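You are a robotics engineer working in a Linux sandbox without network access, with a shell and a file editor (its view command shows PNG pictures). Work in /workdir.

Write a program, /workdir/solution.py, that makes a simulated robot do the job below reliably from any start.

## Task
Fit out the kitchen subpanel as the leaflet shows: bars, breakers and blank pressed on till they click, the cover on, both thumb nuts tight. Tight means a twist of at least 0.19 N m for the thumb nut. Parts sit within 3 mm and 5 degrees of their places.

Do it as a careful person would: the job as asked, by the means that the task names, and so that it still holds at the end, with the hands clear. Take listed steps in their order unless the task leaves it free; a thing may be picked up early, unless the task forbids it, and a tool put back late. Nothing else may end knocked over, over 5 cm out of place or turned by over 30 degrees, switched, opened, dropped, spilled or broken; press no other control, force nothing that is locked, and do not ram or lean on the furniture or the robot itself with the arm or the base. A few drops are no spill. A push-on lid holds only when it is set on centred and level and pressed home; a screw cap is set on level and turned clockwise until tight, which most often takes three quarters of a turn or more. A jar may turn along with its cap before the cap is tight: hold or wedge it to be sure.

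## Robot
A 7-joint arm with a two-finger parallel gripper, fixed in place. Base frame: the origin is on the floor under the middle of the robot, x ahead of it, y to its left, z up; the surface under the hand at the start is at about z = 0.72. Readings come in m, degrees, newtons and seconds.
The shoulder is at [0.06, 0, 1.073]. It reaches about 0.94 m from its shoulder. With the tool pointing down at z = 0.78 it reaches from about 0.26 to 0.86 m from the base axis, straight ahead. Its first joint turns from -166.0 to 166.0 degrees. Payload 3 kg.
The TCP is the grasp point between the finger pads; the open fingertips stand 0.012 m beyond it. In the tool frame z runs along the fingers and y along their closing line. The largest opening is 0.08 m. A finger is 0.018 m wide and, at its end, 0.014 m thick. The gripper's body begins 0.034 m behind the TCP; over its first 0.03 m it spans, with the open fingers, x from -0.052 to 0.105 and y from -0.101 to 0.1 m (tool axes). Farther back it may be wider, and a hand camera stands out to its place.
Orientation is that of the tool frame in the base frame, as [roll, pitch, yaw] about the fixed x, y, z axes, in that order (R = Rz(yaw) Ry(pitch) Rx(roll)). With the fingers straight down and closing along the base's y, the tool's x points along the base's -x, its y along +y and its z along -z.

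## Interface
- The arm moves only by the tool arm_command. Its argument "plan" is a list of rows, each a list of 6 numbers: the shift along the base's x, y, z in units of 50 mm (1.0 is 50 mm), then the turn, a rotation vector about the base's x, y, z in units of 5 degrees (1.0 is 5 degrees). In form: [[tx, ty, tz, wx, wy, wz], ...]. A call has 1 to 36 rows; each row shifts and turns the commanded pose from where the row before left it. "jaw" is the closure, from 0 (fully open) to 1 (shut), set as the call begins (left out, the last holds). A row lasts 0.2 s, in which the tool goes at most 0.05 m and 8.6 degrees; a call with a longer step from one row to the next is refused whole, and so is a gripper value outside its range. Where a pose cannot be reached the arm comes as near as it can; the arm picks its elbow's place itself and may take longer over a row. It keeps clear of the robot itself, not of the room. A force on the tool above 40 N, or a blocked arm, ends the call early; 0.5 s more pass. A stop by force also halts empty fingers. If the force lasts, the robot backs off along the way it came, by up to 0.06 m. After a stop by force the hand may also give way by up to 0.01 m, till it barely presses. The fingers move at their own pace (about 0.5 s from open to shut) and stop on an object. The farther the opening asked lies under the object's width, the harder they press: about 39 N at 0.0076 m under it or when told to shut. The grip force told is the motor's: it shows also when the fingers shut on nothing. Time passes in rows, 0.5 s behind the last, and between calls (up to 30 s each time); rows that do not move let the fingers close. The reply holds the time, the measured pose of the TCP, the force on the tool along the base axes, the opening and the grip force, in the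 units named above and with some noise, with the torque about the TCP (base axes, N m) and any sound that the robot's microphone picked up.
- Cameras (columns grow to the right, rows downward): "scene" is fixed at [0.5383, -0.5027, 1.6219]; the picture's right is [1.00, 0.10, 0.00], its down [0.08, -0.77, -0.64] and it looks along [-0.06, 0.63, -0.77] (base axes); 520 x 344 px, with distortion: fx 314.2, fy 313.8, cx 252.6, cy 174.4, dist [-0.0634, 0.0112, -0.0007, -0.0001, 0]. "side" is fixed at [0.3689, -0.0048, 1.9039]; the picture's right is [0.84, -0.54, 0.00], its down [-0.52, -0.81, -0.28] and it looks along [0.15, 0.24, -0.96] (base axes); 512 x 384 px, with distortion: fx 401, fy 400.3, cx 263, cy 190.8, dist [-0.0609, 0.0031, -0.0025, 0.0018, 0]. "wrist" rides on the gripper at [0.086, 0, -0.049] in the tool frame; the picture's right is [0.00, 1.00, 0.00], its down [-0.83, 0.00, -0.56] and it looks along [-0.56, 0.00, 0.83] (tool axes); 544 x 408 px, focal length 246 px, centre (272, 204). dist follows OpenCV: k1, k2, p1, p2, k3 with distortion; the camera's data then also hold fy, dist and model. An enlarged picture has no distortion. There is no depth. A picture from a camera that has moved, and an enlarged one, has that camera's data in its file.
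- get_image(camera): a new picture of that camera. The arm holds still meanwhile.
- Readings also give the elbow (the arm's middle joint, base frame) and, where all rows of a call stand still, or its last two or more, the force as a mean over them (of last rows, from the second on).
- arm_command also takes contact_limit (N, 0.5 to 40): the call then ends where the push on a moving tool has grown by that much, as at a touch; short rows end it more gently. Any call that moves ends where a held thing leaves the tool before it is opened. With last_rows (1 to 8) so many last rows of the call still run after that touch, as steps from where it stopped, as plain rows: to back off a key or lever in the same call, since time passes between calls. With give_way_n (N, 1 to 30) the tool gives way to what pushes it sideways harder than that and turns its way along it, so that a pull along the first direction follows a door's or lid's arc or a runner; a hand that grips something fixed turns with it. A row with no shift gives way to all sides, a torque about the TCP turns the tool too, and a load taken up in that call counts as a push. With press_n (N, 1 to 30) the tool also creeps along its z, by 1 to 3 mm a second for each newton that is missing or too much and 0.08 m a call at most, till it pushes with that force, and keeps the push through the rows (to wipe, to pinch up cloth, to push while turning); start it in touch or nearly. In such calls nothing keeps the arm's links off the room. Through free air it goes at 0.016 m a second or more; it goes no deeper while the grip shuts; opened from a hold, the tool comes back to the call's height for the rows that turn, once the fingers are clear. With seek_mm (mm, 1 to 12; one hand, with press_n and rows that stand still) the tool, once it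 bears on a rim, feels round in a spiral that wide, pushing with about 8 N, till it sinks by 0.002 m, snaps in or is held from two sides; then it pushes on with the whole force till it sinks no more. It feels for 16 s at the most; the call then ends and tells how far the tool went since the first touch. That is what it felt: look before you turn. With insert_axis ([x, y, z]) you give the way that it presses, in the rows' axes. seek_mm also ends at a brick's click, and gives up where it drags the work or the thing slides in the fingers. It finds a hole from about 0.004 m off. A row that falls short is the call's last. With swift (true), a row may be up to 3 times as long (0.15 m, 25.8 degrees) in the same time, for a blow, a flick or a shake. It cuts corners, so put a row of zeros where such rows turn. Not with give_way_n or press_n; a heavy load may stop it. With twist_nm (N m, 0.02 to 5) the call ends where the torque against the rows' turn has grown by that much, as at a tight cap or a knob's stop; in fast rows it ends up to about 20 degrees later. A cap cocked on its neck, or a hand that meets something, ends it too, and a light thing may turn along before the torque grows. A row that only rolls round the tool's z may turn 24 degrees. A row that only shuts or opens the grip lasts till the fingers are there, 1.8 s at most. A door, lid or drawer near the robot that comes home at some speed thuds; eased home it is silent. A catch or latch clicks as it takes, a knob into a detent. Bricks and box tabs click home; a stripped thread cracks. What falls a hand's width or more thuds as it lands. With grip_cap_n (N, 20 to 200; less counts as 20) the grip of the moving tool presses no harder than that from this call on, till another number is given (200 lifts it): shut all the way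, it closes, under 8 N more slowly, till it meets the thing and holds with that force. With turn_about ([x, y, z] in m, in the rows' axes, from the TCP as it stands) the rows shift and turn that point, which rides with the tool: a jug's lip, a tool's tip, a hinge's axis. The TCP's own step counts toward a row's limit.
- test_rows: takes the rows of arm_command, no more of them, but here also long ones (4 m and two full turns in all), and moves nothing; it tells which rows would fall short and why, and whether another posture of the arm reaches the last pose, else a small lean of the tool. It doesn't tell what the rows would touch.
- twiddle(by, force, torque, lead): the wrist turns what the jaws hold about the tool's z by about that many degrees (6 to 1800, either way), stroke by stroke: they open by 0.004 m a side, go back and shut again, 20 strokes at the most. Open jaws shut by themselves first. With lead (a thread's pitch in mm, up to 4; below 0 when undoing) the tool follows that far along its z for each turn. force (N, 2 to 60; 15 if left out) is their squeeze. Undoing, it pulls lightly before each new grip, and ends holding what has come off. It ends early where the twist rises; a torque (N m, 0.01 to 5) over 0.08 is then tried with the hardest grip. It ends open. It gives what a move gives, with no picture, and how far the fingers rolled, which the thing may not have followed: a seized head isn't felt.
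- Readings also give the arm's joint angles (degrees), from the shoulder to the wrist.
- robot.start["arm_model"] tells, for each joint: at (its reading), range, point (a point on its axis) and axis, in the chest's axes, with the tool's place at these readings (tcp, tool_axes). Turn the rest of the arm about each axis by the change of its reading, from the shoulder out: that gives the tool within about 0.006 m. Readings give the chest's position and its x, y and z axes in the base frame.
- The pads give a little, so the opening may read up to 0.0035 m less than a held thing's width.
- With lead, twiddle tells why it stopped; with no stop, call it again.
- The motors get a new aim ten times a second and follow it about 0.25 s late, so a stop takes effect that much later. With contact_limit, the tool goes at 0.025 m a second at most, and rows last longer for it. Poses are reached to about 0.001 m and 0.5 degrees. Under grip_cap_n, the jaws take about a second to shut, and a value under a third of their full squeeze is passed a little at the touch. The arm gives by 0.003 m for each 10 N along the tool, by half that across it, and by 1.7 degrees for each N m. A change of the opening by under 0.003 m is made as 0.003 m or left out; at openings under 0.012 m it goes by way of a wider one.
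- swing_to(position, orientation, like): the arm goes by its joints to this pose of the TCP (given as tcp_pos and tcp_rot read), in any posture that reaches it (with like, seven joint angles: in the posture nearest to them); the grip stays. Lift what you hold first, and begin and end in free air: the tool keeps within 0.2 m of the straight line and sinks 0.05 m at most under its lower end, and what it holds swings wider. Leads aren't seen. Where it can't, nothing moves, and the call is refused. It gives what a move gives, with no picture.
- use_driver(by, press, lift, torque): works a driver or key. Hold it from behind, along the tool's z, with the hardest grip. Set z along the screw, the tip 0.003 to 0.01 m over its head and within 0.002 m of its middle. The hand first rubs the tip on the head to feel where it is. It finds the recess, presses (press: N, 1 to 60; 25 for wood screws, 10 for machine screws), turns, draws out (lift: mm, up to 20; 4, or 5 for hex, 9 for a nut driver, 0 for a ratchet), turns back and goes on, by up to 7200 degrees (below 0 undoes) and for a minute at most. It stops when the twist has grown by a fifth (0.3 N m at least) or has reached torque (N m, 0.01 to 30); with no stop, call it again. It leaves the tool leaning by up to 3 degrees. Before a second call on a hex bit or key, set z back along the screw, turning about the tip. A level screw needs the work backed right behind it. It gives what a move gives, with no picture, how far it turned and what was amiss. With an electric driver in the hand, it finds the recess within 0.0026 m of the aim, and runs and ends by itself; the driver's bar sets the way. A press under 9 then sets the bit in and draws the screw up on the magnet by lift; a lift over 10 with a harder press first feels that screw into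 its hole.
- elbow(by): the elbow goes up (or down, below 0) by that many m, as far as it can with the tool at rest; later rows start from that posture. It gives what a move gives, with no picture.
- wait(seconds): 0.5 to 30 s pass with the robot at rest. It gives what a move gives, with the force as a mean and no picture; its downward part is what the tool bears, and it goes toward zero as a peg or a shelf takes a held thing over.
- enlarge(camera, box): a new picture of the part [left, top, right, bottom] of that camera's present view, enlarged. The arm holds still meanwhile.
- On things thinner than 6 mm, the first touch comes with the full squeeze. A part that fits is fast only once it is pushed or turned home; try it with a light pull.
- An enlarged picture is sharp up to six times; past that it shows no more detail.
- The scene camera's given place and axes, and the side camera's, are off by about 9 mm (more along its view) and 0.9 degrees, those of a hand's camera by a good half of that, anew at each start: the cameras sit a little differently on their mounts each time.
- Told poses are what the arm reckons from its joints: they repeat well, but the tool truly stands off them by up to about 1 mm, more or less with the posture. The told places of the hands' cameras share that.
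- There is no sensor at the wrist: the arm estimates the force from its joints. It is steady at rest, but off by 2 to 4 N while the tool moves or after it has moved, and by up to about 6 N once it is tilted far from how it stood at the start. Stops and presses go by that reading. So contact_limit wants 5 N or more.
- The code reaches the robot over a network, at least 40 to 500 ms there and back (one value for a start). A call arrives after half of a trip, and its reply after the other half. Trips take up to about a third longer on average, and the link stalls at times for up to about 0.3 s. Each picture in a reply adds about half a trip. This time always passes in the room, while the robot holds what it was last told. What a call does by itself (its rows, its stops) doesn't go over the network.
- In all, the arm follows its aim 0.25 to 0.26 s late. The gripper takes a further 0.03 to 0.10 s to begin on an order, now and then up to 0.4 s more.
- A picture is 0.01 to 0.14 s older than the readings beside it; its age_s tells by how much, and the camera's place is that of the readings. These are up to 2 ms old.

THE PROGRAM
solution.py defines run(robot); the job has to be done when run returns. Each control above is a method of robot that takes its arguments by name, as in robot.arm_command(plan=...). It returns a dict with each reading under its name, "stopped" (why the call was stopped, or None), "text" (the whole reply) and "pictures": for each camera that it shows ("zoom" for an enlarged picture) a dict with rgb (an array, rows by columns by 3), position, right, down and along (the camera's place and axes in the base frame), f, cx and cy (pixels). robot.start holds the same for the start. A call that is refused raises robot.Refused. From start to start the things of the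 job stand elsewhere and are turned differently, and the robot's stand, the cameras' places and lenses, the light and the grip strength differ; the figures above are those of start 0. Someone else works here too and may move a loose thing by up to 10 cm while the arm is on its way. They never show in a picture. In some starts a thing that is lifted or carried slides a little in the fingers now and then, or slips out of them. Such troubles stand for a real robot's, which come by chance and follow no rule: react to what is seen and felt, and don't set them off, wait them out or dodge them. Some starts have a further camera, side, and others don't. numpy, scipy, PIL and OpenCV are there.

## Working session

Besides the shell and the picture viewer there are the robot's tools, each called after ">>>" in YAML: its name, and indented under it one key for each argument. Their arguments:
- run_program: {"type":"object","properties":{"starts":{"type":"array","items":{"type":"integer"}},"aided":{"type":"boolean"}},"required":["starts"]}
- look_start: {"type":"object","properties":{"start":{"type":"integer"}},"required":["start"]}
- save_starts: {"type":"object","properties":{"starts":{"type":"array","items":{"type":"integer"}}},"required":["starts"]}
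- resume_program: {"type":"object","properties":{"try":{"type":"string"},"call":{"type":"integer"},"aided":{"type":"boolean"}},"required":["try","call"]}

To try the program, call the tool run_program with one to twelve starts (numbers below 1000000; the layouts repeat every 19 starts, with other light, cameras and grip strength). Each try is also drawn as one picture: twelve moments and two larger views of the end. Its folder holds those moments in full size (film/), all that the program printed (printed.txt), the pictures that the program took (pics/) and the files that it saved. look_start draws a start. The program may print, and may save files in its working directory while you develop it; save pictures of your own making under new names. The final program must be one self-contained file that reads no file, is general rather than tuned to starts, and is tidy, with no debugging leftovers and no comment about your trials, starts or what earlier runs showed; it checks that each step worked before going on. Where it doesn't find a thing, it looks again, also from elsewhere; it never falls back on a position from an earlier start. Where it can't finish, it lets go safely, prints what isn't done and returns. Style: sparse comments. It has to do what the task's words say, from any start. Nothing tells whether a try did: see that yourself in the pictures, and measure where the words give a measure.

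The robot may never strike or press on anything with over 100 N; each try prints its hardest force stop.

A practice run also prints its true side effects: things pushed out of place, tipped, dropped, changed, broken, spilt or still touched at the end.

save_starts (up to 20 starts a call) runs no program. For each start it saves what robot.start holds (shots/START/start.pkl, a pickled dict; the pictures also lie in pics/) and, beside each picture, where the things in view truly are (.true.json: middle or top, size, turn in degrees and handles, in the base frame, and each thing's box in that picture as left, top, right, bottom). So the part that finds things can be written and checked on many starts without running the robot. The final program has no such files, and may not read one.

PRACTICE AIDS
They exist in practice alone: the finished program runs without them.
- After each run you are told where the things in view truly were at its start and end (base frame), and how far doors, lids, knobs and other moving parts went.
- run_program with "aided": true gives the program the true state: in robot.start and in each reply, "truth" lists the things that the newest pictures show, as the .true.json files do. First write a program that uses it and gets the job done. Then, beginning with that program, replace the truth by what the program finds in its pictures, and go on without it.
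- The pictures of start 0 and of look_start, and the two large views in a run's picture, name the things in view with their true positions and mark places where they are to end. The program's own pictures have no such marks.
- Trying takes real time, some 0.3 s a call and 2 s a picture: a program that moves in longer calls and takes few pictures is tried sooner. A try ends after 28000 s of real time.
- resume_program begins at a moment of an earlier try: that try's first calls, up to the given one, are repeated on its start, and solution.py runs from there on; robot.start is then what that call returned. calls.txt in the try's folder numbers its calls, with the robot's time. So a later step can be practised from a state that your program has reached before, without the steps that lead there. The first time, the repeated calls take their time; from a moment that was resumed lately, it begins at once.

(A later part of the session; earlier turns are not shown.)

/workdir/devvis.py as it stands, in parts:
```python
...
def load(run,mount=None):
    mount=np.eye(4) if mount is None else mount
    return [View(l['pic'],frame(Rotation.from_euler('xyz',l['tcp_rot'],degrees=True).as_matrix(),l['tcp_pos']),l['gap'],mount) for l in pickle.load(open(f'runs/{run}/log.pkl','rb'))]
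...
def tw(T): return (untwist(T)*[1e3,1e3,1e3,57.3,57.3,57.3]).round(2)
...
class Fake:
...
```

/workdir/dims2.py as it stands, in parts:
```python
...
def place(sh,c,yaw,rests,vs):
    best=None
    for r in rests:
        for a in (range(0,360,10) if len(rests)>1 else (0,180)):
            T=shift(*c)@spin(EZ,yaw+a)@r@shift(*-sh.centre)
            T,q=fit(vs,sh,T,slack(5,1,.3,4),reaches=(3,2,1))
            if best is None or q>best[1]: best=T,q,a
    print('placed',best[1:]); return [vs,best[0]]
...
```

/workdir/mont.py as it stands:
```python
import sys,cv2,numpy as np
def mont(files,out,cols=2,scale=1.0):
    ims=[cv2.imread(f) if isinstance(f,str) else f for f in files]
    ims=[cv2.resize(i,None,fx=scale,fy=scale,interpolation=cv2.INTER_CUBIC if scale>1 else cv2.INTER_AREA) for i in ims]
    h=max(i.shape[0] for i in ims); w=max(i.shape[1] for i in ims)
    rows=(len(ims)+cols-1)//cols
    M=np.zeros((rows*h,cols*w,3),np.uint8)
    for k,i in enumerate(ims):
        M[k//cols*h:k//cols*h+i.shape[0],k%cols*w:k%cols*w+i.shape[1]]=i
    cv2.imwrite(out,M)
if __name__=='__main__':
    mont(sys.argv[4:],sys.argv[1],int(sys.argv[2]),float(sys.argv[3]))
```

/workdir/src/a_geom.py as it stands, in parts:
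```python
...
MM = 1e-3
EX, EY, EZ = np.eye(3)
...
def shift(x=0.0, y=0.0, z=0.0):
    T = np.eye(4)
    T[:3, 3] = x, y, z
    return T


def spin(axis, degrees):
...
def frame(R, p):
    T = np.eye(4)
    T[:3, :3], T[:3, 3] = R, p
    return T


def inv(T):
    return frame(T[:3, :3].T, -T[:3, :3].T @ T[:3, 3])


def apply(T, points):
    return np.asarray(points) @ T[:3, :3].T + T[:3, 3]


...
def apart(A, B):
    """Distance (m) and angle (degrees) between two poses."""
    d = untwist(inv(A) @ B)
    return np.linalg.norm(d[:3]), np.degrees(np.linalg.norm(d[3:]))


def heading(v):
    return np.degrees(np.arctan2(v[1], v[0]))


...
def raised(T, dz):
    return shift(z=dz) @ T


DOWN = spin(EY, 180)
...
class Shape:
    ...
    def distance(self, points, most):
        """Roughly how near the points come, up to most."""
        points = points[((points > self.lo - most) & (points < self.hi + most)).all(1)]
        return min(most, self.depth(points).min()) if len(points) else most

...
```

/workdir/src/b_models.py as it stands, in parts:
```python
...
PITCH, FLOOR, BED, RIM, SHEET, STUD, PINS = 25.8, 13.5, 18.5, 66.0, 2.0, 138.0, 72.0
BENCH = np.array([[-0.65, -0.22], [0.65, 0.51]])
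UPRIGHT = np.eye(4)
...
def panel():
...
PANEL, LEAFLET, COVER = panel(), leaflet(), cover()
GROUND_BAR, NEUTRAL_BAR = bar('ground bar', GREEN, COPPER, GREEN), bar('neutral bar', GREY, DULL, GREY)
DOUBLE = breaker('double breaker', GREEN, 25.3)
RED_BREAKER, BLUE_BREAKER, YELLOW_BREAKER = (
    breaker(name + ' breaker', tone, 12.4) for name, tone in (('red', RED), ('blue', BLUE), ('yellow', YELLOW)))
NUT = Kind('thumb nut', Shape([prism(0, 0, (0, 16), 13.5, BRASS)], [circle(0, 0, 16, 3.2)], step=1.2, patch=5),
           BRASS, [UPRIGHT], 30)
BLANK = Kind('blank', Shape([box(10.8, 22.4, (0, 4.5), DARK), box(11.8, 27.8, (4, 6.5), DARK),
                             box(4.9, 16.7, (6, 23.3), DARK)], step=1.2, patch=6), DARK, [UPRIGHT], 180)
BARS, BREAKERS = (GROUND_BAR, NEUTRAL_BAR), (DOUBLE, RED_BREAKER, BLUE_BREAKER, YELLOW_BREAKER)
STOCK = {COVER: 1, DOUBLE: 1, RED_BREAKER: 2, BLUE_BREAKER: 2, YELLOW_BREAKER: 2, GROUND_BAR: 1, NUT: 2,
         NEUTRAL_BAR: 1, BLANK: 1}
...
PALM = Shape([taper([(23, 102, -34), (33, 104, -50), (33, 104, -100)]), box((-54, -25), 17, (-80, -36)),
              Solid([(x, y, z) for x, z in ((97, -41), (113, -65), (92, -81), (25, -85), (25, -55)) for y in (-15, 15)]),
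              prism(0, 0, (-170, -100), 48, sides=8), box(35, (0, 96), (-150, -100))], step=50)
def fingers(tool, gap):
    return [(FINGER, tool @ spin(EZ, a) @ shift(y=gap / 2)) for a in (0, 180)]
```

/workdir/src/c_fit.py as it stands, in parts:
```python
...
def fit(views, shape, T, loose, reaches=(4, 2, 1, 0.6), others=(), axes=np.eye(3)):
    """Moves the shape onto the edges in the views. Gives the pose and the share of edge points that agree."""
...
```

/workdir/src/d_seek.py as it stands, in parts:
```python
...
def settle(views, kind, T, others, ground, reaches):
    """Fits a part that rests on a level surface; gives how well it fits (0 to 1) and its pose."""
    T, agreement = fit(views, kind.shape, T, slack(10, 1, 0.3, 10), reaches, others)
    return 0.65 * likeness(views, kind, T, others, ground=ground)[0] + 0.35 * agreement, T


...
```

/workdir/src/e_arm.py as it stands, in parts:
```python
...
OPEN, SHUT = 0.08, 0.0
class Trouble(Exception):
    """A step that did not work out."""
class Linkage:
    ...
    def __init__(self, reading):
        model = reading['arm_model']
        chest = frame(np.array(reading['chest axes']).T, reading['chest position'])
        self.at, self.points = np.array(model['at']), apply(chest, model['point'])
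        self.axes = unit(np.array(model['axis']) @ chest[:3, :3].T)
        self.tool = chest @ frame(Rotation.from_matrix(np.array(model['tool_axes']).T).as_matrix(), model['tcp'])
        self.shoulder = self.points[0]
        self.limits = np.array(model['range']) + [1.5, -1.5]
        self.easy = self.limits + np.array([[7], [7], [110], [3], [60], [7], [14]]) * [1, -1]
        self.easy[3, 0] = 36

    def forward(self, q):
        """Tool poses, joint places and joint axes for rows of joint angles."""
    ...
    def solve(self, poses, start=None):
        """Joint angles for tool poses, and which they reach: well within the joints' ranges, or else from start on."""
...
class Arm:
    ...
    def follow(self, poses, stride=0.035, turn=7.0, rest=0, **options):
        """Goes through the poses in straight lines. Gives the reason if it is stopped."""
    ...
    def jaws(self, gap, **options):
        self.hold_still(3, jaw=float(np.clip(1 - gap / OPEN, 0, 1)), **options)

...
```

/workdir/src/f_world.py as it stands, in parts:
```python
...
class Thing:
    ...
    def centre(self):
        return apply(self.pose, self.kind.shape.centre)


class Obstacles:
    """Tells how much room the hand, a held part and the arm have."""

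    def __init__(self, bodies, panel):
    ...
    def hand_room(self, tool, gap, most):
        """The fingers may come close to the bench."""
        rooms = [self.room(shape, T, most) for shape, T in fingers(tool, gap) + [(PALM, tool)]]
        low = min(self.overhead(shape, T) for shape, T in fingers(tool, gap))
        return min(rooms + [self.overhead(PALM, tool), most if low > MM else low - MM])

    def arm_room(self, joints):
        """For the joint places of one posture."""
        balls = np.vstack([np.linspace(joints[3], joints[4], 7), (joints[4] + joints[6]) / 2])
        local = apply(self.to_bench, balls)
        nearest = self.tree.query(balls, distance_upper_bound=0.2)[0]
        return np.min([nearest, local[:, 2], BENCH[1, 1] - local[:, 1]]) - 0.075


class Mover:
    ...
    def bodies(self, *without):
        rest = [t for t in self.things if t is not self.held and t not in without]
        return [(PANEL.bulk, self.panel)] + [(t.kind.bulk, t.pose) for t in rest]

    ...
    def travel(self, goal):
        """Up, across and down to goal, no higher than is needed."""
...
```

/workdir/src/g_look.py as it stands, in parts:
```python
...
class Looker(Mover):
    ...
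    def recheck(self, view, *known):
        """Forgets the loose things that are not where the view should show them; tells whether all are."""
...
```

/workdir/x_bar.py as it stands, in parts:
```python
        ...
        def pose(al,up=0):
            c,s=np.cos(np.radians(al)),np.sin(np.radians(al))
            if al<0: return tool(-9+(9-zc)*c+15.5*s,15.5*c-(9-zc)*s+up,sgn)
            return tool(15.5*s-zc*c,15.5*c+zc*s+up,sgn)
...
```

View /workdir/v/a.png

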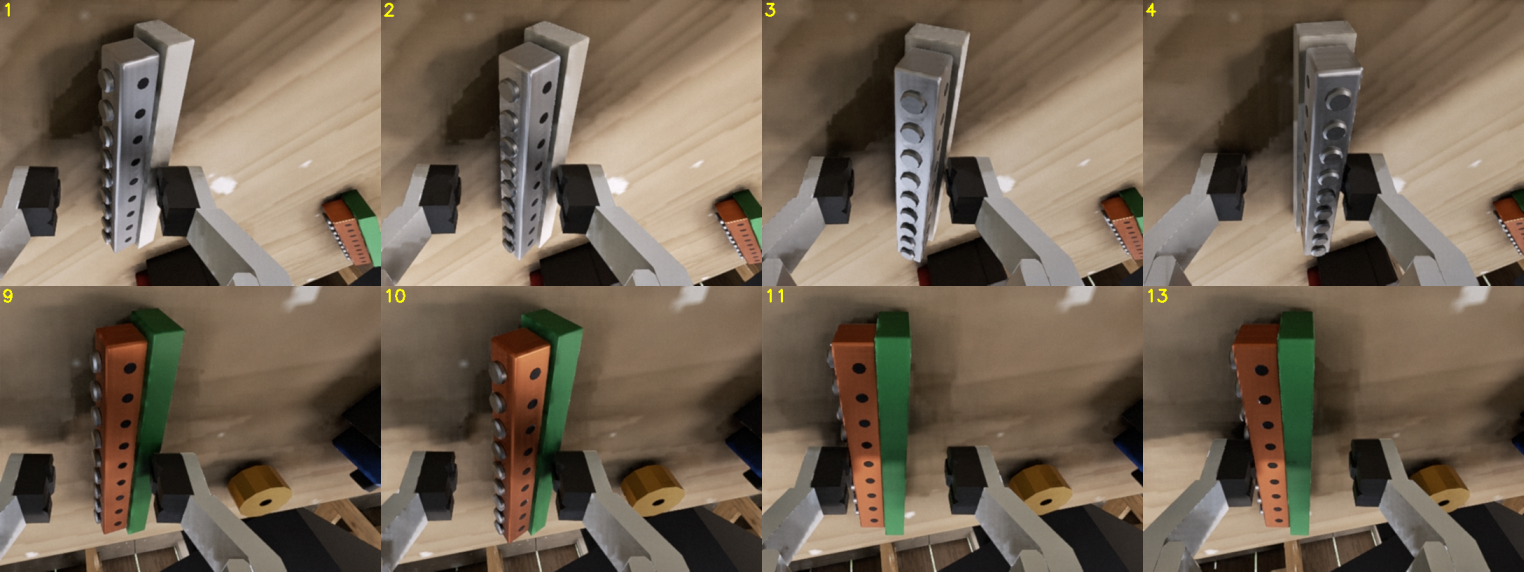

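```bash
cd /workdir
cat > src/h_grips.py <<'EOF'


# ---------------------------------------------------------------- ways to hold the parts

class Grip:
    """The tool's pose in a part's frame, the part's width between the pads, and how little the grip is liked."""

    def __init__(self, pose, width, cost, final):
        self.pose, self.width, self.cost, self.final = pose, width * MM, cost, final
        self.gap = min(OPEN, self.width + 13 * MM)

    def suits(self, rest):
        """Whether the hand keeps off the bench when the part rests like this."""
        tool = rest @ self.pose
        low = [apply(T, shape.corners)[:, 2].min() for shape, T in fingers(tool, self.gap) + [(PALM, tool)]]
        return abs(tool[2, 1]) < 0.1 and tool[2, 2] < -0.15 and min(low[:2]) > 1.4 * MM and low[2] > 4 * MM


def pinch(point, closing, back, width, cost=0.0, final=False):
    """The hand at point (mm) with its wrist toward back, both ways round."""
    return [Grip(frame(np.c_[np.cross(back, y), y, -back], np.array(point) * MM), width, cost, final)
            for y in (closing, -closing)]


def leaning(up, toward, degrees):
    return up * np.cos(np.radians(degrees)) + toward * np.sin(np.radians(degrees))


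def fingertip(degrees):
    """How far (mm) a leaning finger reaches below the TCP."""
    return 12 * np.cos(np.radians(degrees)) + 9.5 * abs(np.sin(np.radians(degrees)))


def breaker_grips(kind):
    half, grips = kind.shape.hi[0] / MM, []
    grips += pinch((0, 0, 59.2), EY, EZ, 44, final=True)
    for s in (1, -1):
        for a in (22, 36, 46, 54, 62, 70, 77, 90):
            for x, cost in ((half - 7, 0), (half + 1, 12))[:1 + (a > 60)]:
                grips += pinch((s * x, 0, 47 + fingertip(a)), EY, leaning(EZ, s * EX, a), 44, cost + abs(a - 60) / 6)
        for a, (y, top), (depth, cost) in itertools.product((0, -18, 18, -35, 35), ((14, 60), (33, 45.4), (-33, 45.4)),
                                                            ((19, 5), (11, 14))):
            y = y if top == 60 else np.sign(y) * (23.5 + fingertip(90 - abs(a)) * (a * y > 0) + (9.5 + abs(a) / 5) * (a * y <= 0))
            grips += pinch((s * (half - depth + fingertip(a)), y, top / 2), EZ, leaning(s * EX, EY, a), top, cost + abs(a) / 4)
    for a in (0, -20, 20, -38, 38):
        grips += pinch((0, 0, 55), EX, leaning(EZ, EY, a), 2 * half, 5 + abs(a) / 4)
    return grips


def bar_grips():
    grips = []
    for x, a in itertools.product((0, -22, 22, -42, 42), (0, -20, 20, -36, 36)):
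        cost = abs(x) / 4 + abs(a) / 4
        grips += pinch((x, 0, 12 + fingertip(a)), EY, leaning(EZ, EX, a), 11.6, cost, x == a == 0)
        for grip in pinch((x, fingertip(a) - 5, 10.5), EZ, leaning(EY, EX, a), 21.5, cost):
            grip.pose = shift(z=10.5 * MM) @ spin(EX, -9.6) @ shift(z=-10.5 * MM) @ grip.pose
            grips.append(grip)
    return grips


def nut_grips():
    grips = []
    for yaw, (a, low) in itertools.product(range(0, 180, 15), ((0, 5), (0, 9), (-22, 3), (22, 3), (-38, 2), (38, 2))):
        side, closing = apply(spin(EZ, yaw), [EX, EY])
        back = leaning(EZ, side, a)
        point = side * 3 * back.dot(side) + EZ * (low + fingertip(a))
        grips += pinch(point, closing, back, 26.6, low + abs(a) / 4, a == 0)
    return grips


def blank_grips():
    grips = []
    for a, (low, cost) in itertools.product((0, -20, 20, -36, 36), ((9, 0), (15, 8))):
        grips += pinch((a / 7, 0, low + fingertip(a)), EY, leaning(EZ, EX, a), 33.4, cost + abs(a) / 4, a == 0)
        grips += pinch((0, 0, low + fingertip(a)), EX, leaning(EZ, EY, a), 9.8, cost + abs(a) / 4)
    return grips


def cover_grips():
    return [grip for x, y, a in itertools.product((0, -16, 16), (-50, 50), (0, -15, 15, -30, 30))
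            for grip in pinch((x, y, 27), EY, leaning(EZ, EX, a), 8.6, abs(x) / 2 + abs(a) / 4, True)]


def roll_path(along, flip):
    """Tool poses, in the frame of a lying bar, by which one pad's edge rolls it onto its base."""
    rest, edge, gap = GROUND_BAR.rests[1], 4.5, ROLL_GAP
    hinge = shift(along, apply(rest, [0, -7.75 * MM, 9 * MM])[1] + 9 * MM)
    a = np.radians(np.arange(0, 51, 5))
    arc = [(-2.6 - edge, 16.0), (-1.3 - edge, 15.8)]
    arc += list(zip(15.5 * np.sin(a) - edge * np.cos(a), 15.5 * np.cos(a) + edge * np.sin(a)))
    arc += [(11.5, 13.5), (14, 14.5), (17, 16)]
    hand = spin(EX, 8) @ shift(0, -gap / 2, 12 * MM) @ spin(EZ, flip) @ DOWN
    return [inv(rest) @ hinge @ shift(0, y * MM, (z - 2.3) * MM) @ hand for y, z in arc]


ROLL_GAP = 23 * MM
ROLLS = []
for offset, turn in itertools.product((0, -18, 18, -32, 32), (0, 180)):
    ROLLS.append(Grip(roll_path(offset * MM, turn)[7], 23, abs(offset) / 2, False))
    ROLLS[-1].path = roll_path(offset * MM, turn)


@functools.cache
def grips_at(kind, rest):
    """The grips that can be taken on a part in one of its rests."""
    makers = {NUT: nut_grips, BLANK: blank_grips, COVER: cover_grips, GROUND_BAR: bar_grips, NEUTRAL_BAR: bar_grips}
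    if not hasattr(kind, 'grips'):
        kind.grips = makers[kind]() if kind in makers else breaker_grips(kind)
    return sorted((grip for grip in kind.grips if grip.suits(kind.rests[rest])), key=lambda grip: grip.cost)
EOF
cat > src/i_hand.py <<'EOF'


# ---------------------------------------------------------------- picking up and setting down

LIFT = 55 * MM


class Handler(Looker):
    """Takes parts, stands them up and sets them down."""

    def usable(self, pose, grips, obstacles, count=6, margin=3 * MM):
        """Some grips that the hand can take on a part at pose, best first."""
        tools = [pose @ grip.pose for grip in grips]
        if not tools:
            return []
        postures, reached = self.linkage.solve(tools + [raised(T, LIFT) for T in tools])
        joints, found = self.linkage.forward(postures)[1], []
        for i in np.flatnonzero(reached.reshape(2, -1).all(0)):
            room = self.room_for(obstacles, tools[i], grips[i].gap, joints[i], margin)
            if room >= margin:
                found.append((grips[i].cost - 1.5 * room / MM, i))
                if len(found) >= count:
                    break
        return [grips[i] for _, i in sorted(found)]

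    @staticmethod
    def room_for(obstacles, tool, gap, joints, least):
        room = min(12 * MM, obstacles.arm_room(joints))
        for height in (0, LIFT / 2, LIFT):
            if room >= least:
                room = min(room, obstacles.hand_room(raised(tool, height), gap, 12 * MM))
        return room

    def at_seat(self, kind, grips, seats):
        """The grips with which a part can be brought to one of its seats, each with that seat."""
        pairs = list(itertools.product(grips, seats))
        tools = [seat @ grip.pose for grip, seat in pairs]
        postures, reached = self.linkage.solve(tools + [raised(T, 0.1) for T in tools])
        strain = abs(postures[:len(pairs), 6] - self.linkage.easy[6].mean())
        return {pairs[i][0]: pairs[i][1] for i in np.argsort(-strain) if reached.reshape(2, -1).all(0)[i]}

    def onward(self, kind, rest, seats):
        """The grips that bring a part in this rest a step nearer to its seat."""
        if rest == 0:
            return list(self.at_seat(kind, [grip for grip in grips_at(kind, 0) if grip.final], seats))
        if kind in BARS:
            return ROLLS
        return [grip for grip in grips_at(kind, rest) if grip in grips_at(kind, 0)]

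    def free_spot(self, thing, grip, rest, then=None, shun=None):
        """A pose on the bench at which the part can be set down, and taken again by one of the grips then."""
        kind, obstacles = thing.kind, self.obstacles(thing)
        shape, lying = kind.bulk, kind.rests[rest]
        grid = apply(self.panel, [(x, y, 0) for x in np.arange(-0.6, 0.61, 0.025) for y in np.arange(-0.18, 0.45, 0.025)])
        space = cKDTree(obstacles.points[:, :2]).query(grid[:, :2])[0]
        reach = np.linalg.norm((grid - self.linkage.shoulder)[:, :2], axis=1)
        costs = 3 * (shape.radius + 0.07 - space).clip(0) + 0.5 * abs(reach - 0.58) + 0.3 * np.linalg.norm(grid - thing.centre, axis=1)
        keep = (space > (shape.hi - shape.lo)[:2].min() / 2 + 0.012) & (reach > 0.33) & (reach < 0.78)
        if shun is not None:
            keep &= np.linalg.norm(grid - shun, axis=1) > 0.16 + shape.radius
        places = []
        for i in np.argsort(costs):
            if keep[i] and len(places) < 60 and all(np.linalg.norm(grid[i] - p) > 0.04 for p in places):
                places.append(grid[i])
        middle = shift(*-apply(lying, shape.centre)[:2]) @ lying
        for group in (places[:4], places[4:20], places[20:]):
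            poses = [shift(*p) @ spin(EZ, yaw) @ middle for p in group for yaw in range(0, 360, 20)]
            poses = [T for T in poses if self.is_on_bench(shape, T) and obstacles.room(shape, T, 0.014) >= 0.014]
            if not poses:
                continue
            postures, reached = self.linkage.solve([T @ grip.pose for T in poses])
            joints = self.linkage.forward(postures)[1]
            strain = (abs(postures - self.linkage.easy.mean(1)) / np.ptp(self.linkage.easy, axis=1))[:, 3:].max(1)
            for i in np.argsort(strain):
                if (reached[i] and self.room_for(obstacles, poses[i] @ grip.pose, grip.gap, joints[i], 8 * MM) >= 8 * MM
                        and self.usable(poses[i], [grip], obstacles, 1)
                        and (then is None or self.usable(poses[i], then, obstacles, 1, 9 * MM))):
                    return poses[i]
        return None

    def is_on_bench(self, shape, T):
        corners = apply(inv(self.panel) @ T, shape.corners)[:, :2]
        return (corners > BENCH[0] + 0.02).all() and (corners < BENCH[1] - 0.02).all()

    def way_to_move(self, thing, grips, rest, **wishes):
        for grip in self.usable(thing.pose, grips, self.obstacles(thing))[:4]:
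            spot = self.free_spot(thing, grip, rest, **wishes)
            if spot is not None:
                return thing, grip, spot
        return None

    def next_move(self, thing, seats):
        """What to do next for a part, as (part, grip, where to set it down or None); None if nothing can be done."""
        kind, rest = thing.kind, thing.rest
        onward = self.onward(kind, rest, seats)
        if rest == 0 or kind in BARS:
            grips = self.usable(thing.pose, onward, self.obstacles(thing), margin=(4 if rest else 3) * MM)
            move = (thing, grips[0], None) if grips else None
        else:
            move = self.way_to_move(thing, onward, 0, then=self.onward(kind, 0, seats))
        return move or self.way_to_move(thing, grips_at(kind, rest), rest, then=onward)

    def way_to_clear(self, thing):
        """A move that takes a neighbour out of the way."""
        loose = [t for t in self.things if t.kind in STOCK and not t.fitted and t is not thing]
        loose.sort(key=lambda t: np.linalg.norm(t.centre - thing.centre) - t.kind.shape.radius)
        grips = grips_at(thing.kind, thing.rest)
        for count in range(1, 6):
            if self.usable(thing.pose, grips, self.obstacles(thing, *loose[:count]), 1):
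                for other in loose[count - 1::-1]:
                    move = self.way_to_move(other, grips_at(other.kind, other.rest), other.rest, shun=thing.centre)
                    if move:
                        return move
        return None

    def hover(self, thing, grip):
        """Goes over a part and makes sure that it is still there."""
        self.arm.jaws(grip.gap)
        self.travel(raised(thing.pose @ grip.pose, LIFT))
        view = self.view()
        score, T = settle([view], thing.kind, thing.pose, self.bodies(thing), self.ground, (3, 1.5, 1, 0.6))
        if score < 0.55 or apart(T, thing.pose)[0] > 5 * MM:
            raise Trouble(f'the {thing.kind.name} is not where it was')
        thing.pose = T
        self.recheck(view, thing)
        if not self.usable(T, [grip], self.obstacles(thing), margin=MM):
            raise Trouble(f'something is in the way of the {thing.kind.name}')

    def descend(self, goal):
        arm = self.arm
        arm.follow([raised(goal, LIFT - 5 * MM)])
        if arm.follow([goal], contact_limit=9):
            arm.follow([raised(goal, LIFT)])
            raise Trouble('the hand met something')

    def take(self, thing, grip):
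        arm = self.arm
        self.hover(thing, grip)
        goal = thing.pose @ grip.pose
        self.descend(goal)
        arm.jaws(SHUT)
        if abs(arm.gap + 1.5 * MM - grip.width) > 3.5 * MM:
            self.let_go(grip.gap)
            raise Trouble(f'the {thing.kind.name} was not gripped')
        self.held, self.in_hand, self.width = thing, inv(grip.pose), arm.gap
        arm.follow([raised(goal, 8 * MM), raised(goal, LIFT)], stride=0.02)
        self.check_hold()

    def check_hold(self):
        if self.arm.gap < self.width - 3 * MM:
            raise Trouble(f'the {self.held.kind.name} slipped out')

    def look_at_hand(self, *also):
        """Measures how the part sits in the fingers. Gives the view."""
        arm, shape = self.arm, self.held.kind.shape
        self.check_hold()
        view = self.view(np.vstack([apply(arm.tool @ self.in_hand, shape.corners * 1.1), *also]))
        loose = np.r_[np.array([5, 0.5, 5]) * MM, np.radians([1.5, 10, 1.5])]
        slips = [UPRIGHT] + [shift(x * MM, 0, z * MM) @ spin(EY, a) for x, z, a in itertools.product((0, -6, 6), (0, 6), (0, -12, 12))]
        best = (None, 0)
        for slip in slips:
            found = fit([view], shape, arm.tool @ slip @ self.in_hand, loose, (3, 2, 1, 0.6), self.bodies(), arm.tool[:3, :3])
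            best = max(best, found, key=lambda f: f[1])
            if best[1] > 0.72:
                break
        if best[1] > 0.4:
            self.in_hand = inv(arm.tool) @ best[0]
        self.agreement = best[1]
        return view

    def let_go(self, gap, lift=LIFT):
        arm = self.arm
        if self.held:
            self.held.pose, self.held = arm.tool @ self.in_hand, None
        arm.jaws(gap)
        arm.follow([raised(arm.aim, 20 * MM), raised(arm.aim, lift)], stride=0.02)

    def set_down(self, spot, grip):
        arm, thing = self.arm, self.held
        self.travel(raised(spot @ inv(self.in_hand), 0.04))
        if thing.kind not in BARS:
            self.recheck(self.look_at_hand())
        goal = spot @ inv(self.in_hand)
        arm.follow([raised(goal, 0.03)])
        arm.follow([raised(goal, 4 * MM)], contact_limit=7) or arm.follow([raised(goal, -1.2 * MM)], stride=0.0015, contact_limit=6)
        self.check_hold()
        if arm.tool[2, 3] > goal[2, 3] + 6 * MM:
            arm.follow([raised(arm.aim, LIFT)])
            raise Trouble('the spot is not free')
        self.let_go(grip.gap)
        thing.pose = spot

    def roll(self, thing, grip):
        """Rolls a lying bar onto its base: one pad's edge presses on the base's side, the other pad backs it up."""
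        arm = self.arm
        self.hover(thing, grip)
        arm.jaws(ROLL_GAP)
        path = [thing.pose @ T for T in grip.path]
        self.descend(raised(path[0], 6 * MM))
        arm.follow(path[:1], stride=0.002, rest=1)
        arm.follow(path[1:], rest=1)
        arm.jaws(ROLL_GAP + 10 * MM)
        arm.follow([raised(arm.aim, LIFT)], stride=0.015)
EOF
python3 - <<'EOF'
import re
p='/workdir/src/f_world.py'; s=open(p).read()
s=s.replace('''        return apply(self.pose, self.kind.shape.centre)
''','''        return apply(self.pose, self.kind.shape.centre)

    @property
    def rest(self):
        return int(np.argmax([R[2, :3] @ self.pose[2, :3] for R in self.kind.rests]))
''',1)
open(p,'w').write(s)
EOF
cat > t_plan.py <<'EOF'
exec(open('/workdir/devvis.py').read())
import sys
KINDS={k.name:k for k in list(STOCK)+[LEAFLET]}
def seats_of(j):
    P=j.panel; sl=lambda i:P@shift((i-5)*PITCH*MM,0,BED*MM)
    two=lambda T:[T,T@spin(EZ,180)]
    return [(GROUND_BAR,two(P@shift(0,-.072,.0135))),(NEUTRAL_BAR,two(P@shift(0,.072,.0135))),(DOUBLE,[sl(1.5)]),(RED_BREAKER,[sl(3)]),(BLUE_BREAKER,[sl(4)]),(YELLOW_BREAKER,[sl(6)]),(YELLOW_BREAKER,[sl(7)]),(RED_BREAKER,[sl(8)]),(BLUE_BREAKER,[sl(9)]),(COVER,two(P@shift(z=.066)))]+[(NUT,[P@shift(x,0,.0785)@spin(EZ,a) for a in range(0,360,45)]) for x in (-.138,.138)]+[(BLANK,two(P@shift(z=.064)))]
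for s in eval(sys.argv[1]):
    try: L=pickle.load(open(f'lay/{s}.pkl','rb'))
    except Exception: continue
    j=Handler(Fake(s)); j.panel=L['panel']; j.things=[Thing(KINDS[n],T) for n,T in L['things']]; out=[]; t0=time.time()
    for kind,seats in seats_of(j):
        o=''
        for k in range(8):
            c=[t for t in j.things if t.kind is kind and not t.fitted]
            if not c: o+='?'; break
            mv=next((m for m in (j.next_move(t,seats) for t in c) if m),None) or next((m for m in (j.way_to_clear(t) for t in c) if m),None)
            if mv is None:
                t=c[0]; o+=f'X{(apply(inv(j.panel),t.centre)[:2]*1e3).round()} r{np.linalg.norm((t.centre-j.linkage.shoulder)[:2]):.2f} rest{t.rest} yaw{heading((inv(j.panel)@t.pose)[:,1]):.0f}'; t.pose=seats[0]; t.fitted=True; break
            t,g,spot=mv; tilt=np.degrees(np.arccos(-(t.pose@g.pose)[2,2]))
            if spot is not None:
                r=t.rest; t.pose=spot; o+=('c' if t.kind is not kind else 'm' if t.rest==r else 'u')+f'{tilt:.0f}'
            elif t.rest: 
                o+='r'; U=shift(*t.pose[:2,3],j.ground)@spin(EZ,heading(t.pose[:,0]))@shift(y=.004); t.pose=U
            else: t.pose=seats[0]; t.fitted=True; o+='F'; break
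        out.append(kind.name[:3]+':'+o)
    print(s,f'{time.time()-t0:.0f}s',' '.join(out),flush=True)
EOF
export OMP_NUM_THREADS=1; (timeout 500 python3 t_plan.py "range(0,19,2)" > a.txt 2>&1 & timeout 500 python3 t_plan.py "range(1,19,2)" > b.txt 2>&1; wait); cat a.txt b.txt
```

```text
0 4s gro:rF neu:rF dou:u44F red:m20u44F blu:u44F yel:m0u20F yel:u44F red:F blu:m13u20F cov:F thu:m22F thu:F bla:m20F
2 3s gro:rF neu:m36rF dou:m28u44F red:u44F blu:u13F yel:u20F yel:m18u20F red:u20F blu:u20F cov:F thu:m22F thu:m22F bla:m20F
4 3s gro:c0rm20F neu:m36rF dou:F red:m13u13F blu:u13F yel:u13F yel:u20F red:u13F blu:X[-121.  168.] r0.76 rest2 yaw7 cov:F thu:m22F thu:X[ 129. -162.] r0.40 rest0 yaw-159 bla:F
6 3s gro:rF neu:rF dou:u44F red:u13F blu:u20F yel:u20F yel:F red:u20F blu:u44F cov:F thu:F thu:X[ -21. -165.] r0.39 rest0 yaw141 bla:m36F
8 4s gro:m0rF neu:rm36F dou:u13F red:m0u20F blu:m18u13F yel:u13F yel:u20F red:X[-53. 173.] r0.70 rest2 yaw-45 blu:u13F cov:F thu:F thu:X[118. 138.] r0.69 rest0 yaw163 bla:F
10 4s gro:m20F neu:rF dou:m20u44F red:F blu:m28u44F yel:u13F yel:u20F red:F blu:u44F cov:F thu:X[ -33. -176.] r0.30 rest0 yaw152 thu:X[  83. -140.] r0.35 rest0 yaw140 bla:F
12 6s gro:rF neu:rF dou:u44F red:m20u44F blu:m0u20F yel:m13m28u44F yel:u20F red:u20F blu:u20F cov:F thu:X[  53. -161.] r0.38 rest0 yaw148 thu:X[-114. -162.] r0.37 rest0 yaw149 bla:m20F
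14 4s gro:rF neu:m20rF dou:u13F red:u13F blu:m0u44F yel:m20u20F yel:u20F red:u20F blu:u44F cov:F thu:X[ 130. -150.] r0.33 rest0 yaw-113 thu:X[-180.  -76.] r0.49 rest0 yaw-137 bla:F
16 3s gro:rm20F neu:rF dou:m0u13F red:m13u20F blu:u13F yel:u20F yel:m0u20F red:u44F blu:u13F cov:F thu:m22F thu:X[ -28. -149.] r0.35 rest0 yaw130 bla:F
18 4s gro:rF neu:m20rF dou:m28u44F red:u44F blu:m18u13F yel:m18u13F yel:m28u44F red:m0u13F blu:X[ -72. -187.] r0.28 rest1 yaw11 cov:F thu:m38F thu:m22F bla:F
1 3s gro:rF neu:rF dou:u20F red:m0u13F blu:m13u20F yel:m0u20F yel:u20F red:m0u20F blu:m18u13F cov:F thu:m22F thu:F bla:F
3 3s gro:rF neu:rF dou:u13F red:m0u13F blu:m13m28u44F yel:m18u13F yel:F red:F blu:u44F cov:F thu:F thu:F bla:m36F
5 5s gro:rF neu:rF dou:u20F red:m20u44F blu:m18u13F yel:u13F yel:m0u20F red:u20F blu:m18u20F cov:F thu:X[  58. -138.] r0.35 rest0 yaw143 thu:X[-179. -100.] r0.41 rest0 yaw140 bla:m0F
11 4s gro:rF neu:X[ 14. 239.] r0.72 rest1 yaw-92 dou:u13F red:m0u20F blu:u44F yel:u20F yel:X[-243.  -43.] r0.49 rest2 yaw-89 red:u20F blu:u44F cov:F thu:F thu:X[ -99. -160.] r0.33 rest0 yaw134 bla:m36F
15 5s gro:rF neu:rF dou:m0u13F red:m28u44F blu:m13u20F yel:m20u44F yel:u13F red:u20F blu:u13F cov:F thu:X[-138. -146.] r0.39 rest0 yaw178 thu:X[ -29. -135.] r0.35 rest0 yaw-166 bla:F
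17 3s gro:rF neu:rF dou:m18u13F red:u44F blu:m0u20F yel:m35u20F yel:u13F red:u20F blu:X[-111. -159.] r0.31 rest2 yaw50 cov:F thu:F thu:X[  59. -152.] r0.33 rest0 yaw-172 bla:m36F
```

```bash
cd /workdir; cat > t_why.py <<'EOF'
exec(open('/workdir/devvis.py').read())
import sys
KINDS={k.name:k for k in list(STOCK)+[LEAFLET]}
for s,x,y in eval(sys.argv[1]):
    L=pickle.load(open(f'lay/{s}.pkl','rb'))
    j=Handler(Fake(s)); j.panel=L['panel']; j.things=[Thing(KINDS[n],T) for n,T in L['things']]
    t=min(j.things,key=lambda t:np.linalg.norm(apply(inv(j.panel),t.centre)[:2]*1e3-[x,y]))
    j.things=[t]+[u for u in j.things if u.kind is LEAFLET]
    if t.kind is NUT and len(sys.argv)>2: j.things.append(Thing(COVER,j.panel@shift(z=.066)))
    ob=j.obstacles(t); G=grips_at(t.kind,t.rest); tools=[t.pose@g.pose for g in G]
    q,ok=j.linkage.solve(tools); q2,ok2=j.linkage.solve(tools,start=None); jt=j.linkage.forward(q)[1]
    R=[]
    for g,T,o,J,qq in zip(G,tools,ok,jt,q):
        f=min(ob.room(sh,U,.012) for sh,U in fingers(T,g.gap)); R.append((min(f,ob.room(PALM,T,.012)),f,ob.room(PALM,T,.012),ob.arm_room(J),o,np.degrees(np.arccos(-T[2,2])),g.width,qq))
    lf=[u for u in j.things if u.kind is LEAFLET][0]
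    print(s,t.kind.name,'shoulder',(apply(inv(j.panel),j.linkage.shoulder)*1e3).round(),'leaflet',tw(inv(j.panel)@lf.pose)[[0,1,5]].round(),len(G))
    for okk in (True,False):
        for r in sorted([r for r in R if r[4]==okk],key=lambda r:-r[0])[:2]: print('   fing %.0f palm %.0f arm %.0f'%tuple(np.array(r[1:4])*1e3),r[4],'tilt %.0f w %.0f'%(r[5],r[6]*1e3),r[7].round())
print(j.linkage.easy.T.round())
EOF
python3 t_why.py "[(4,-121,168),(8,-53,173),(8,118,138),(18,-72,-187),(17,-111,-159),(11,-243,-43),(16,-28,-149),(15,-29,-135),(5,58,-138),(10,-33,-176),(14,-180,-76)]"
```

```text
4 blue breaker shoulder [ 100. -559.  353.] leaflet [-39. 255.   5.] 72
   fing 12 palm 1 arm 43 True tilt 0 w 44 [17. 73.  0. 50.  0. 58. 10.]
   fing 12 palm -6 arm 43 True tilt 0 w 44 [  17.   73.    0.   50.    0.   58. -170.]
   fing 12 palm 12 arm -54 False tilt 13 w 44 [16. 90.  1. 36.  1. 93.  9.]
   fing 12 palm 10 arm -57 False tilt 13 w 44 [16. 90.  1. 36.  1. 91.  9.]
8 red breaker shoulder [ -57. -528.  353.] leaflet [ 78. 306.   0.] 72
   fing 12 palm 2 arm 64 True tilt 20 w 44 [  39.   69.    2.   55.   11.   72. -145.]
   fing 12 palm 2 arm 64 True tilt 20 w 44 [39. 69.  2. 55. 11. 72. 35.]
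   fing 12 palm 11 arm -52 False tilt 35 w 45 [ 55.  90.  -9.  36. -12. 104. -37.]
   fing 12 palm 11 arm -49 False tilt 35 w 45 [  53.   90.   12.   36.  -34.  104. -194.]
8 thumb nut shoulder [ -57. -528.  353.] leaflet [ 78. 306.   0.] 120
   fing 2 palm 12 arm 43 True tilt 22 w 27 [ 32.  68.  -1.  58.  -4.  76. -10.]
   fing 2 palm 1 arm 43 True tilt 22 w 27 [  32.   68.   -1.   58.   -4.   76. -190.]
   fing 3 palm 12 arm 104 False tilt 38 w 27 [ 10.  90. -52.  36.  20. 170. -22.]
   fing -0 palm 8 arm -72 False tilt 38 w 27 [ 36.  90.  -7.  36.  -8. 111. -25.]
18 blue breaker shoulder [   0. -461.  353.] leaflet [-91. 279.   3.] 72
   fing 12 palm -7 arm 25 True tilt 0 w 45 [ 21.  20.  -0. 169.   1.  -9. -80.]
   fing 12 palm -7 arm 25 True tilt 0 w 45 [ 21.  20.  -0. 169.   1.  -9. 100.]
   fing 12 palm 12 arm -23 False tilt 28 w 44 [   6.   41.   12.  170.    9.  -24. -183.]
   fing 12 palm 12 arm -35 False tilt 36 w 44 [  -6.   48.   19.  170.    8.  -24. -192.]
17 blue breaker shoulder [ -50. -460.  353.] leaflet [136. 237.   5.] 72
   fing 12 palm -1 arm 41 True tilt 18 w 45 [ 15.  16.   4. 162.  53.  18.   5.]
   fing 12 palm -4 arm 48 True tilt 18 w 45 [ 15.  19.   3. 161.  56.  17.   3.]
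   fing 12 palm 12 arm 48 False tilt 18 w 45 [ -55.   34.   52.  163. -102.   36.  104.]
   fing 12 palm 12 arm 46 False tilt 18 w 45 [ -13.   21.   22.  160. -102.   24.  -14.]
11 yellow breaker shoulder [  -7. -478.  353.] leaflet [-77. 239.   4.] 72
   fing 12 palm 11 arm 42 True tilt 0 w 44 [ 80.  31.  -6. 136.  15.  13. 104.]
   fing 12 palm 4 arm 46 True tilt 0 w 44 [ 71.  30.   0. 137.   0.  13. -66.]
   fing 12 palm 11 arm 49 False tilt 0 w 44 [ 81.  30.  -7. 137.  15.  14. 104.]
   fing 12 palm -5 arm 21 False tilt 35 w 45 [125.  57. -52. 137. -29. -24. -97.]
16 thumb nut shoulder [  92. -478.  353.] leaflet [ 95. 291.  -6.] 120
   fing 12 palm -0 arm 57 True tilt 0 w 27 [  65.   22.   -0.  160.   -0.   -2. -155.]
   fing 12 palm -2 arm 55 True tilt 0 w 27 [  65.   23.   -0.  160.   -0.   -3. -155.]
   fing 9 palm 12 arm 44 False tilt 22 w 27 [  68.   25.   -6.  145. -102.   11.   -9.]
   fing 9 palm 12 arm 66 False tilt 38 w 27 [ 107.   27.  -28.  153. -102.   29.   16.]
15 thumb nut shoulder [ 100. -459.  353.] leaflet [  8. 308.   1.] 120
   fing 3 palm -6 arm 52 True tilt 0 w 27 [  22.   22.   -0.  160.   -0.   -3. -157.]
   fing 3 palm -6 arm 52 True tilt 0 w 27 [ 22.  22.  -0. 160.  -0.  -3.  23.]
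   fing 3 palm 12 arm 60 False tilt 38 w 27 [  59.   26.  -25.  155. -102.   31.   14.]
   fing 1 palm 12 arm 42 False tilt 22 w 27 [  23.   24.   -6.  145. -102.   11.   -8.]
5 thumb nut shoulder [  -7. -477.  353.] leaflet [-46. 279.   1.] 120
   fing 2 palm -11 arm 50 True tilt 0 w 27 [ 34.  22.  -0. 161.  -0.  -3.  -4.]
   fing 2 palm -11 arm 50 True tilt 0 w 27 [  34.   22.   -0.  161.   -0.   -3. -184.]
   fing 2 palm 12 arm -24 False tilt 38 w 27 [  26.   40.    3.  170.   -5.  -24. -188.]
   fing 1 palm 12 arm -23 False tilt 38 w 27 [  19.   40.   -2.  170.  -21.  -24. -194.]
10 thumb nut shoulder [  -8. -477.  353.] leaflet [-53. 297.  -4.] 120
   fing 12 palm 11 arm 25 True tilt 0 w 27 [ 50.  22.   0. 167.  -0.  -9.   3.]
   fing 12 palm 11 arm 23 True tilt 0 w 27 [ 50.  21.   0. 168.  -0.  -8.   3.]
   fing 12 palm 10 arm -12 False tilt 22 w 27 [  48.   34.   -5.  170.  -12.  -24. -188.]
   fing 12 palm 8 arm 58 False tilt 22 w 27 [  36.   21.    9.  156. -102.   21.  -13.]
14 thumb nut shoulder [ 108. -477.  352.] leaflet [-103.  291.   -2.] 120
   fing 2 palm 12 arm 57 True tilt 38 w 27 [  5.  41.  -7. 114. -26.  57. -24.]
   fing 0 palm 12 arm 43 True tilt 22 w 27 [ -1.  35.  -5. 124. -22.  38. -29.]
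   fing 0 palm 0 arm 47 False tilt 22 w 27 [ 52.  57. -52. 122.  43.  46. 104.]
   fing -2 palm -1 arm 42 False tilt 22 w 27 [ 45.  48. -44. 127.  27.  33. 104.]
[[-156.  -90.  -52.   36. -102.  -24. -194.]
 [ 156.   90.   52.  170.  102.  170.  104.]]
```

```bash
cd /workdir; python3 - <<'EOF'
p='src/h_grips.py'; s=open(p).read()
s=s.replace("return abs(tool[2, 1]) < 0.1 and","return abs(tool[2, 1]) < 0.2 and")
s+='''

@functools.cache
def awkward_grips_at(kind, rest):
    """Askew and shallow grips that do for getting a part out of a tight place."""
    shape, grips = kind.bulk, []
    pad = np.array([(x, 0, z) for x in np.linspace(-7.5, 7.5, 6) for z in np.linspace(-6.5, 10.5, 7)]) * MM
    for grip in grips_at(kind, rest):
        if (kind.rests[rest] @ grip.pose)[2, 2] > -0.9 or (kind is NUT and grip.cost > 5):
            continue
        for x, up, pitch, roll in itertools.product((0, -5, 5), (0, 3, 6), (0, -8, 8, -14, 14), (0, -9, 9)):
            pose = grip.pose @ shift(x * MM, 0, -up * MM) @ spin(EY, pitch) @ spin(EX, roll)
            overlap = min((shape.depth(apply(pose, pad + [0, 0, s * grip.width * np.sin(np.radians(roll)) / 2])) < 0).sum()
                          for s in (1, -1))
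            other = Grip(pose, grip.width / MM, 40 - overlap + abs(roll) + abs(pitch) / 3 + abs(x), False)
            if overlap >= 9 and other.suits(kind.rests[rest]) and all(
                    body.distance(apply(inv(T), shape.cloud), MM) >= MM for body, T in fingers(pose, grip.width + 7 * MM)):
                grips.append(other)
    return sorted(grips, key=lambda grip: grip.cost)
'''
open(p,'w').write(s)
p='src/i_hand.py'; s=open(p).read()
s=s.replace('''        return move or self.way_to_move(thing, grips_at(kind, rest), rest, then=onward)
''','''        return move or self.way_to_move(thing, grips_at(kind, rest), rest, then=onward)

    def awkward_move(self, thing, seats):
        kind, rest = thing.kind, thing.rest
        return self.way_to_move(thing, awkward_grips_at(kind, rest), rest, then=self.onward(kind, rest, seats))
''')
open(p,'w').write(s)
p='t_plan.py'; s=open(p).read()
s=s.replace("if m),None)\n            if mv is None","if m),None)\n            if mv is None:\n                mv=next((m for m in (j.awkward_move(t,seats) for t in c) if m),None); o+='!'\n            if mv is None")
s=s.replace("out.append(kind.name[:3]+':'+o)","out.append(kind.name[:3]+':'+o) if '!' in o or 'c' in o or '?' in o else 0")
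open(p,'w').write(s)
EOF
export OMP_NUM_THREADS=1; (timeout 500 python3 t_plan.py "range(0,19,2)" > a.txt 2>&1 & timeout 500 python3 t_plan.py "range(1,19,2)" > b.txt 2>&1; wait); cat a.txt b.txt; python3 -c "
exec(open('devvis.py').read())
for k,r in ((NUT,0),(RED_BREAKER,1),(GROUND_BAR,1),(BLANK,0)):
    t=time.time(); print(k.name,len(grips_at(k,r)),len(awkward_grips_at(k,r)),time.time()-t)"
```

```text
0 4s 
2 3s 
4 6s gro:c0rm20F blu:!m14u44F thu:!m14F
6 4s thu:!m14F
8 7s red:!m20u20F thu:!m14F
10 6s thu:!m8F thu:!X[  83. -140.] r0.35 rest0 yaw140
12 8s thu:!m8F thu:!m8F
14 7s thu:!m14F thu:!X[ 130. -150.] r0.33 rest0 yaw-113
16 5s thu:!X[ -28. -149.] r0.35 rest0 yaw130
18 5s blu:!X[ -72. -187.] r0.28 rest1 yaw11
1 3s 
3 3s 
5 9s thu:!m8F thu:!X[  58. -138.] r0.35 rest0 yaw143
11 8s neu:!X[ 14. 239.] r0.72 rest1 yaw-92 yel:!m8u20F thu:!m8F
15 7s thu:!m14F thu:!X[ -29. -135.] r0.35 rest0 yaw-166
17 6s blu:!m13u20F thu:!X[  59. -152.] r0.33 rest0 yaw-172
thumb nut 120 1512 0.3801250457763672
red breaker 72 1446 0.8610870838165283
ground bar 40 1004 0.4555189609527588
blank 36 1116 0.41524648666381836
```

```bash
cd /workdir; sed -i 's/G=grips_at(t.kind,t.rest);/G=grips_at(t.kind,t.rest)+awkward_grips_at(t.kind,t.rest);/; s/\[:2\]: print/[:1+okk]: print/' t_why.py; python3 t_why.py "[(18,-72,-187),(16,-28,-149),(15,-29,-135),(5,58,-138),(10,83,-140),(14,130,-150),(17,59,-152)]" | head -28; python3 -c "
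exec(open('devvis.py').read())
L=Fake(0).L; print(L.limits.T)"
```

```text
18 blue breaker shoulder [   0. -461.  353.] leaflet [-91. 279.   3.] 1518
   fing 12 palm 12 arm 23 True tilt 14 w 44 [ 16.  16.   1. 167.   6.  10.  -1.]
   fing 12 palm 12 arm 22 True tilt 14 w 44 [ 16.  16.   1. 168.   6.  10.  -1.]
   fing 12 palm 12 arm -23 False tilt 28 w 44 [   6.   41.   12.  170.    9.  -24. -183.]
16 thumb nut shoulder [  92. -478.  353.] leaflet [ 95. 291.  -6.] 1632
   fing 12 palm 12 arm 48 True tilt 8 w 27 [  83.   25.  -18.  163.  -16.  -15. -138.]
   fing 12 palm 9 arm 50 True tilt 8 w 27 [  83.   26.  -19.  163.  -17.  -16. -137.]
   fing 12 palm 12 arm 54 False tilt 14 w 27 [ 109.   37.  -44.  162.  -38.  -24. -110.]
15 thumb nut shoulder [ 100. -459.  353.] leaflet [  8. 308.   1.] 1632
   fing 6 palm 7 arm 46 True tilt 8 w 27 [  38.   25.  -16.  164.  -13.  -16. -143.]
   fing 6 palm 6 arm 48 True tilt 8 w 27 [  38.   26.  -16.  164.  -13.  -16. -143.]
   fing 5 palm 12 arm 53 False tilt 14 w 27 [  68.   38.  -47.  162.  -42.  -24. -109.]
5 thumb nut shoulder [  -7. -477.  353.] leaflet [-46. 279.   1.] 1632
   fing 7 palm 0 arm 55 True tilt 9 w 27 [   5.   24.   22.  161.    1.   -2. -194.]
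   fing 5 palm -0 arm 40 True tilt 8 w 27 [  28.   25.    7.  165.    7.  -17. -191.]
   fing 6 palm 6 arm 46 False tilt 12 w 27 [  87.   30.  -39.  152.  102.   25. -194.]
10 thumb nut shoulder [  -8. -477.  353.] leaflet [-53. 297.  -4.] 1632
   fing 10 palm 2 arm 50 True tilt 9 w 27 [  36.   24.  -15.  152.  -81.    2. -126.]
   fing 2 palm 2 arm 56 True tilt 12 w 27 [  72.   36.  -45.  159.  -49.  -24. -146.]
   fing 7 palm 10 arm 41 False tilt 14 w 27 [  22.   29.    2.  165.  -12.  -24. -194.]
14 thumb nut shoulder [ 108. -477.  352.] leaflet [-103.  291.   -2.] 1632
   fing 12 palm 12 arm 28 True tilt 8 w 27 [ -52.   24.   -0.  167.   -6.  -19. -188.]
   fing 11 palm 12 arm 30 True tilt 8 w 27 [ -55.   24.    5.  167.    1.  -19. -194.]
   fing 12 palm 12 arm 8 False tilt 14 w 27 [ -47.   28.   -1.  169.    2.  -24. -176.]
17 thumb nut shoulder [ -50. -460.  353.] leaflet [136. 237.   5.] 1632
   fing 12 palm 10 arm 35 True tilt 8 w 27 [ -21.   24.   -2.  168.   -8.  -20. -187.]
   fing 12 palm 8 arm 35 True tilt 8 w 27 [ -23.   25.    1.  167.   -5.  -20. -190.]
   fing 12 palm 12 arm 44 False tilt 14 w 27 [  87.   69.  -52.  161.  102.   41. -194.]
[[-162.5  -97.5 -162.5    7.5 -162.5  -31.5 -207.5]
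 [ 162.5   97.5  162.5  172.5  162.5  177.5  117.5]]
```

```bash
cd /workdir; python3 - <<'EOF'
p='src/e_arm.py'; s=open(p).read()
s=s.replace("[[7], [7], [110], [3], [60], [7], [14]]","[[7], [7], [110], [2], [60], [2.5], [9]]")
open(p,'w').write(s)
p='src/h_grips.py'; s=open(p).read()
s=s.replace("itertools.product((0, -5, 5), (0, 3, 6), (0, -8, 8, -14, 14), (0, -9, 9))","itertools.product((0, -6, 6), (0, 3, 6), (0, -5, 5, -9, 9, -14, 14), (0, -9, 9))")
open(p,'w').write(s)
p='t_plan.py'; s=open(p).read()
s=s.replace("    for kind,seats in seats_of(j):\n","    S=seats_of(j)\n    if len(sys.argv)>2: S=S[:9]+S[10:]\n    for kind,seats in S:\n")
open(p,'w').write(s)
EOF
export OMP_NUM_THREADS=1; (timeout 500 python3 t_plan.py "[5,10,14,15,16,17,18]" > a.txt 2>&1 & timeout 500 python3 t_plan.py "[5,10,14,15,16,17,18]" nocover > b.txt 2>&1; wait); cat a.txt b.txt
```

```text
5 13s thu:!m9F thu:!X[  58. -138.] r0.35 rest0 yaw143
10 8s thu:!m5F thu:!m5F
14 8s thu:!m9F thu:!m9F
15 8s thu:!m14F thu:!X[ -29. -135.] r0.35 rest0 yaw-166
16 6s thu:!m14F
17 8s blu:!m13u20F thu:!X[  59. -152.] r0.33 rest0 yaw-172
18 7s blu:!m16u20F
5 11s thu:!m9F thu:!X[  58. -138.] r0.35 rest0 yaw143
10 8s thu:!m5F thu:!m5F
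14 4s thu:!m9F
15 7s thu:!m14F thu:!m9F
16 5s thu:!m9F
17 8s blu:!m13u20F thu:!m5F
18 7s blu:!m16u20F
```

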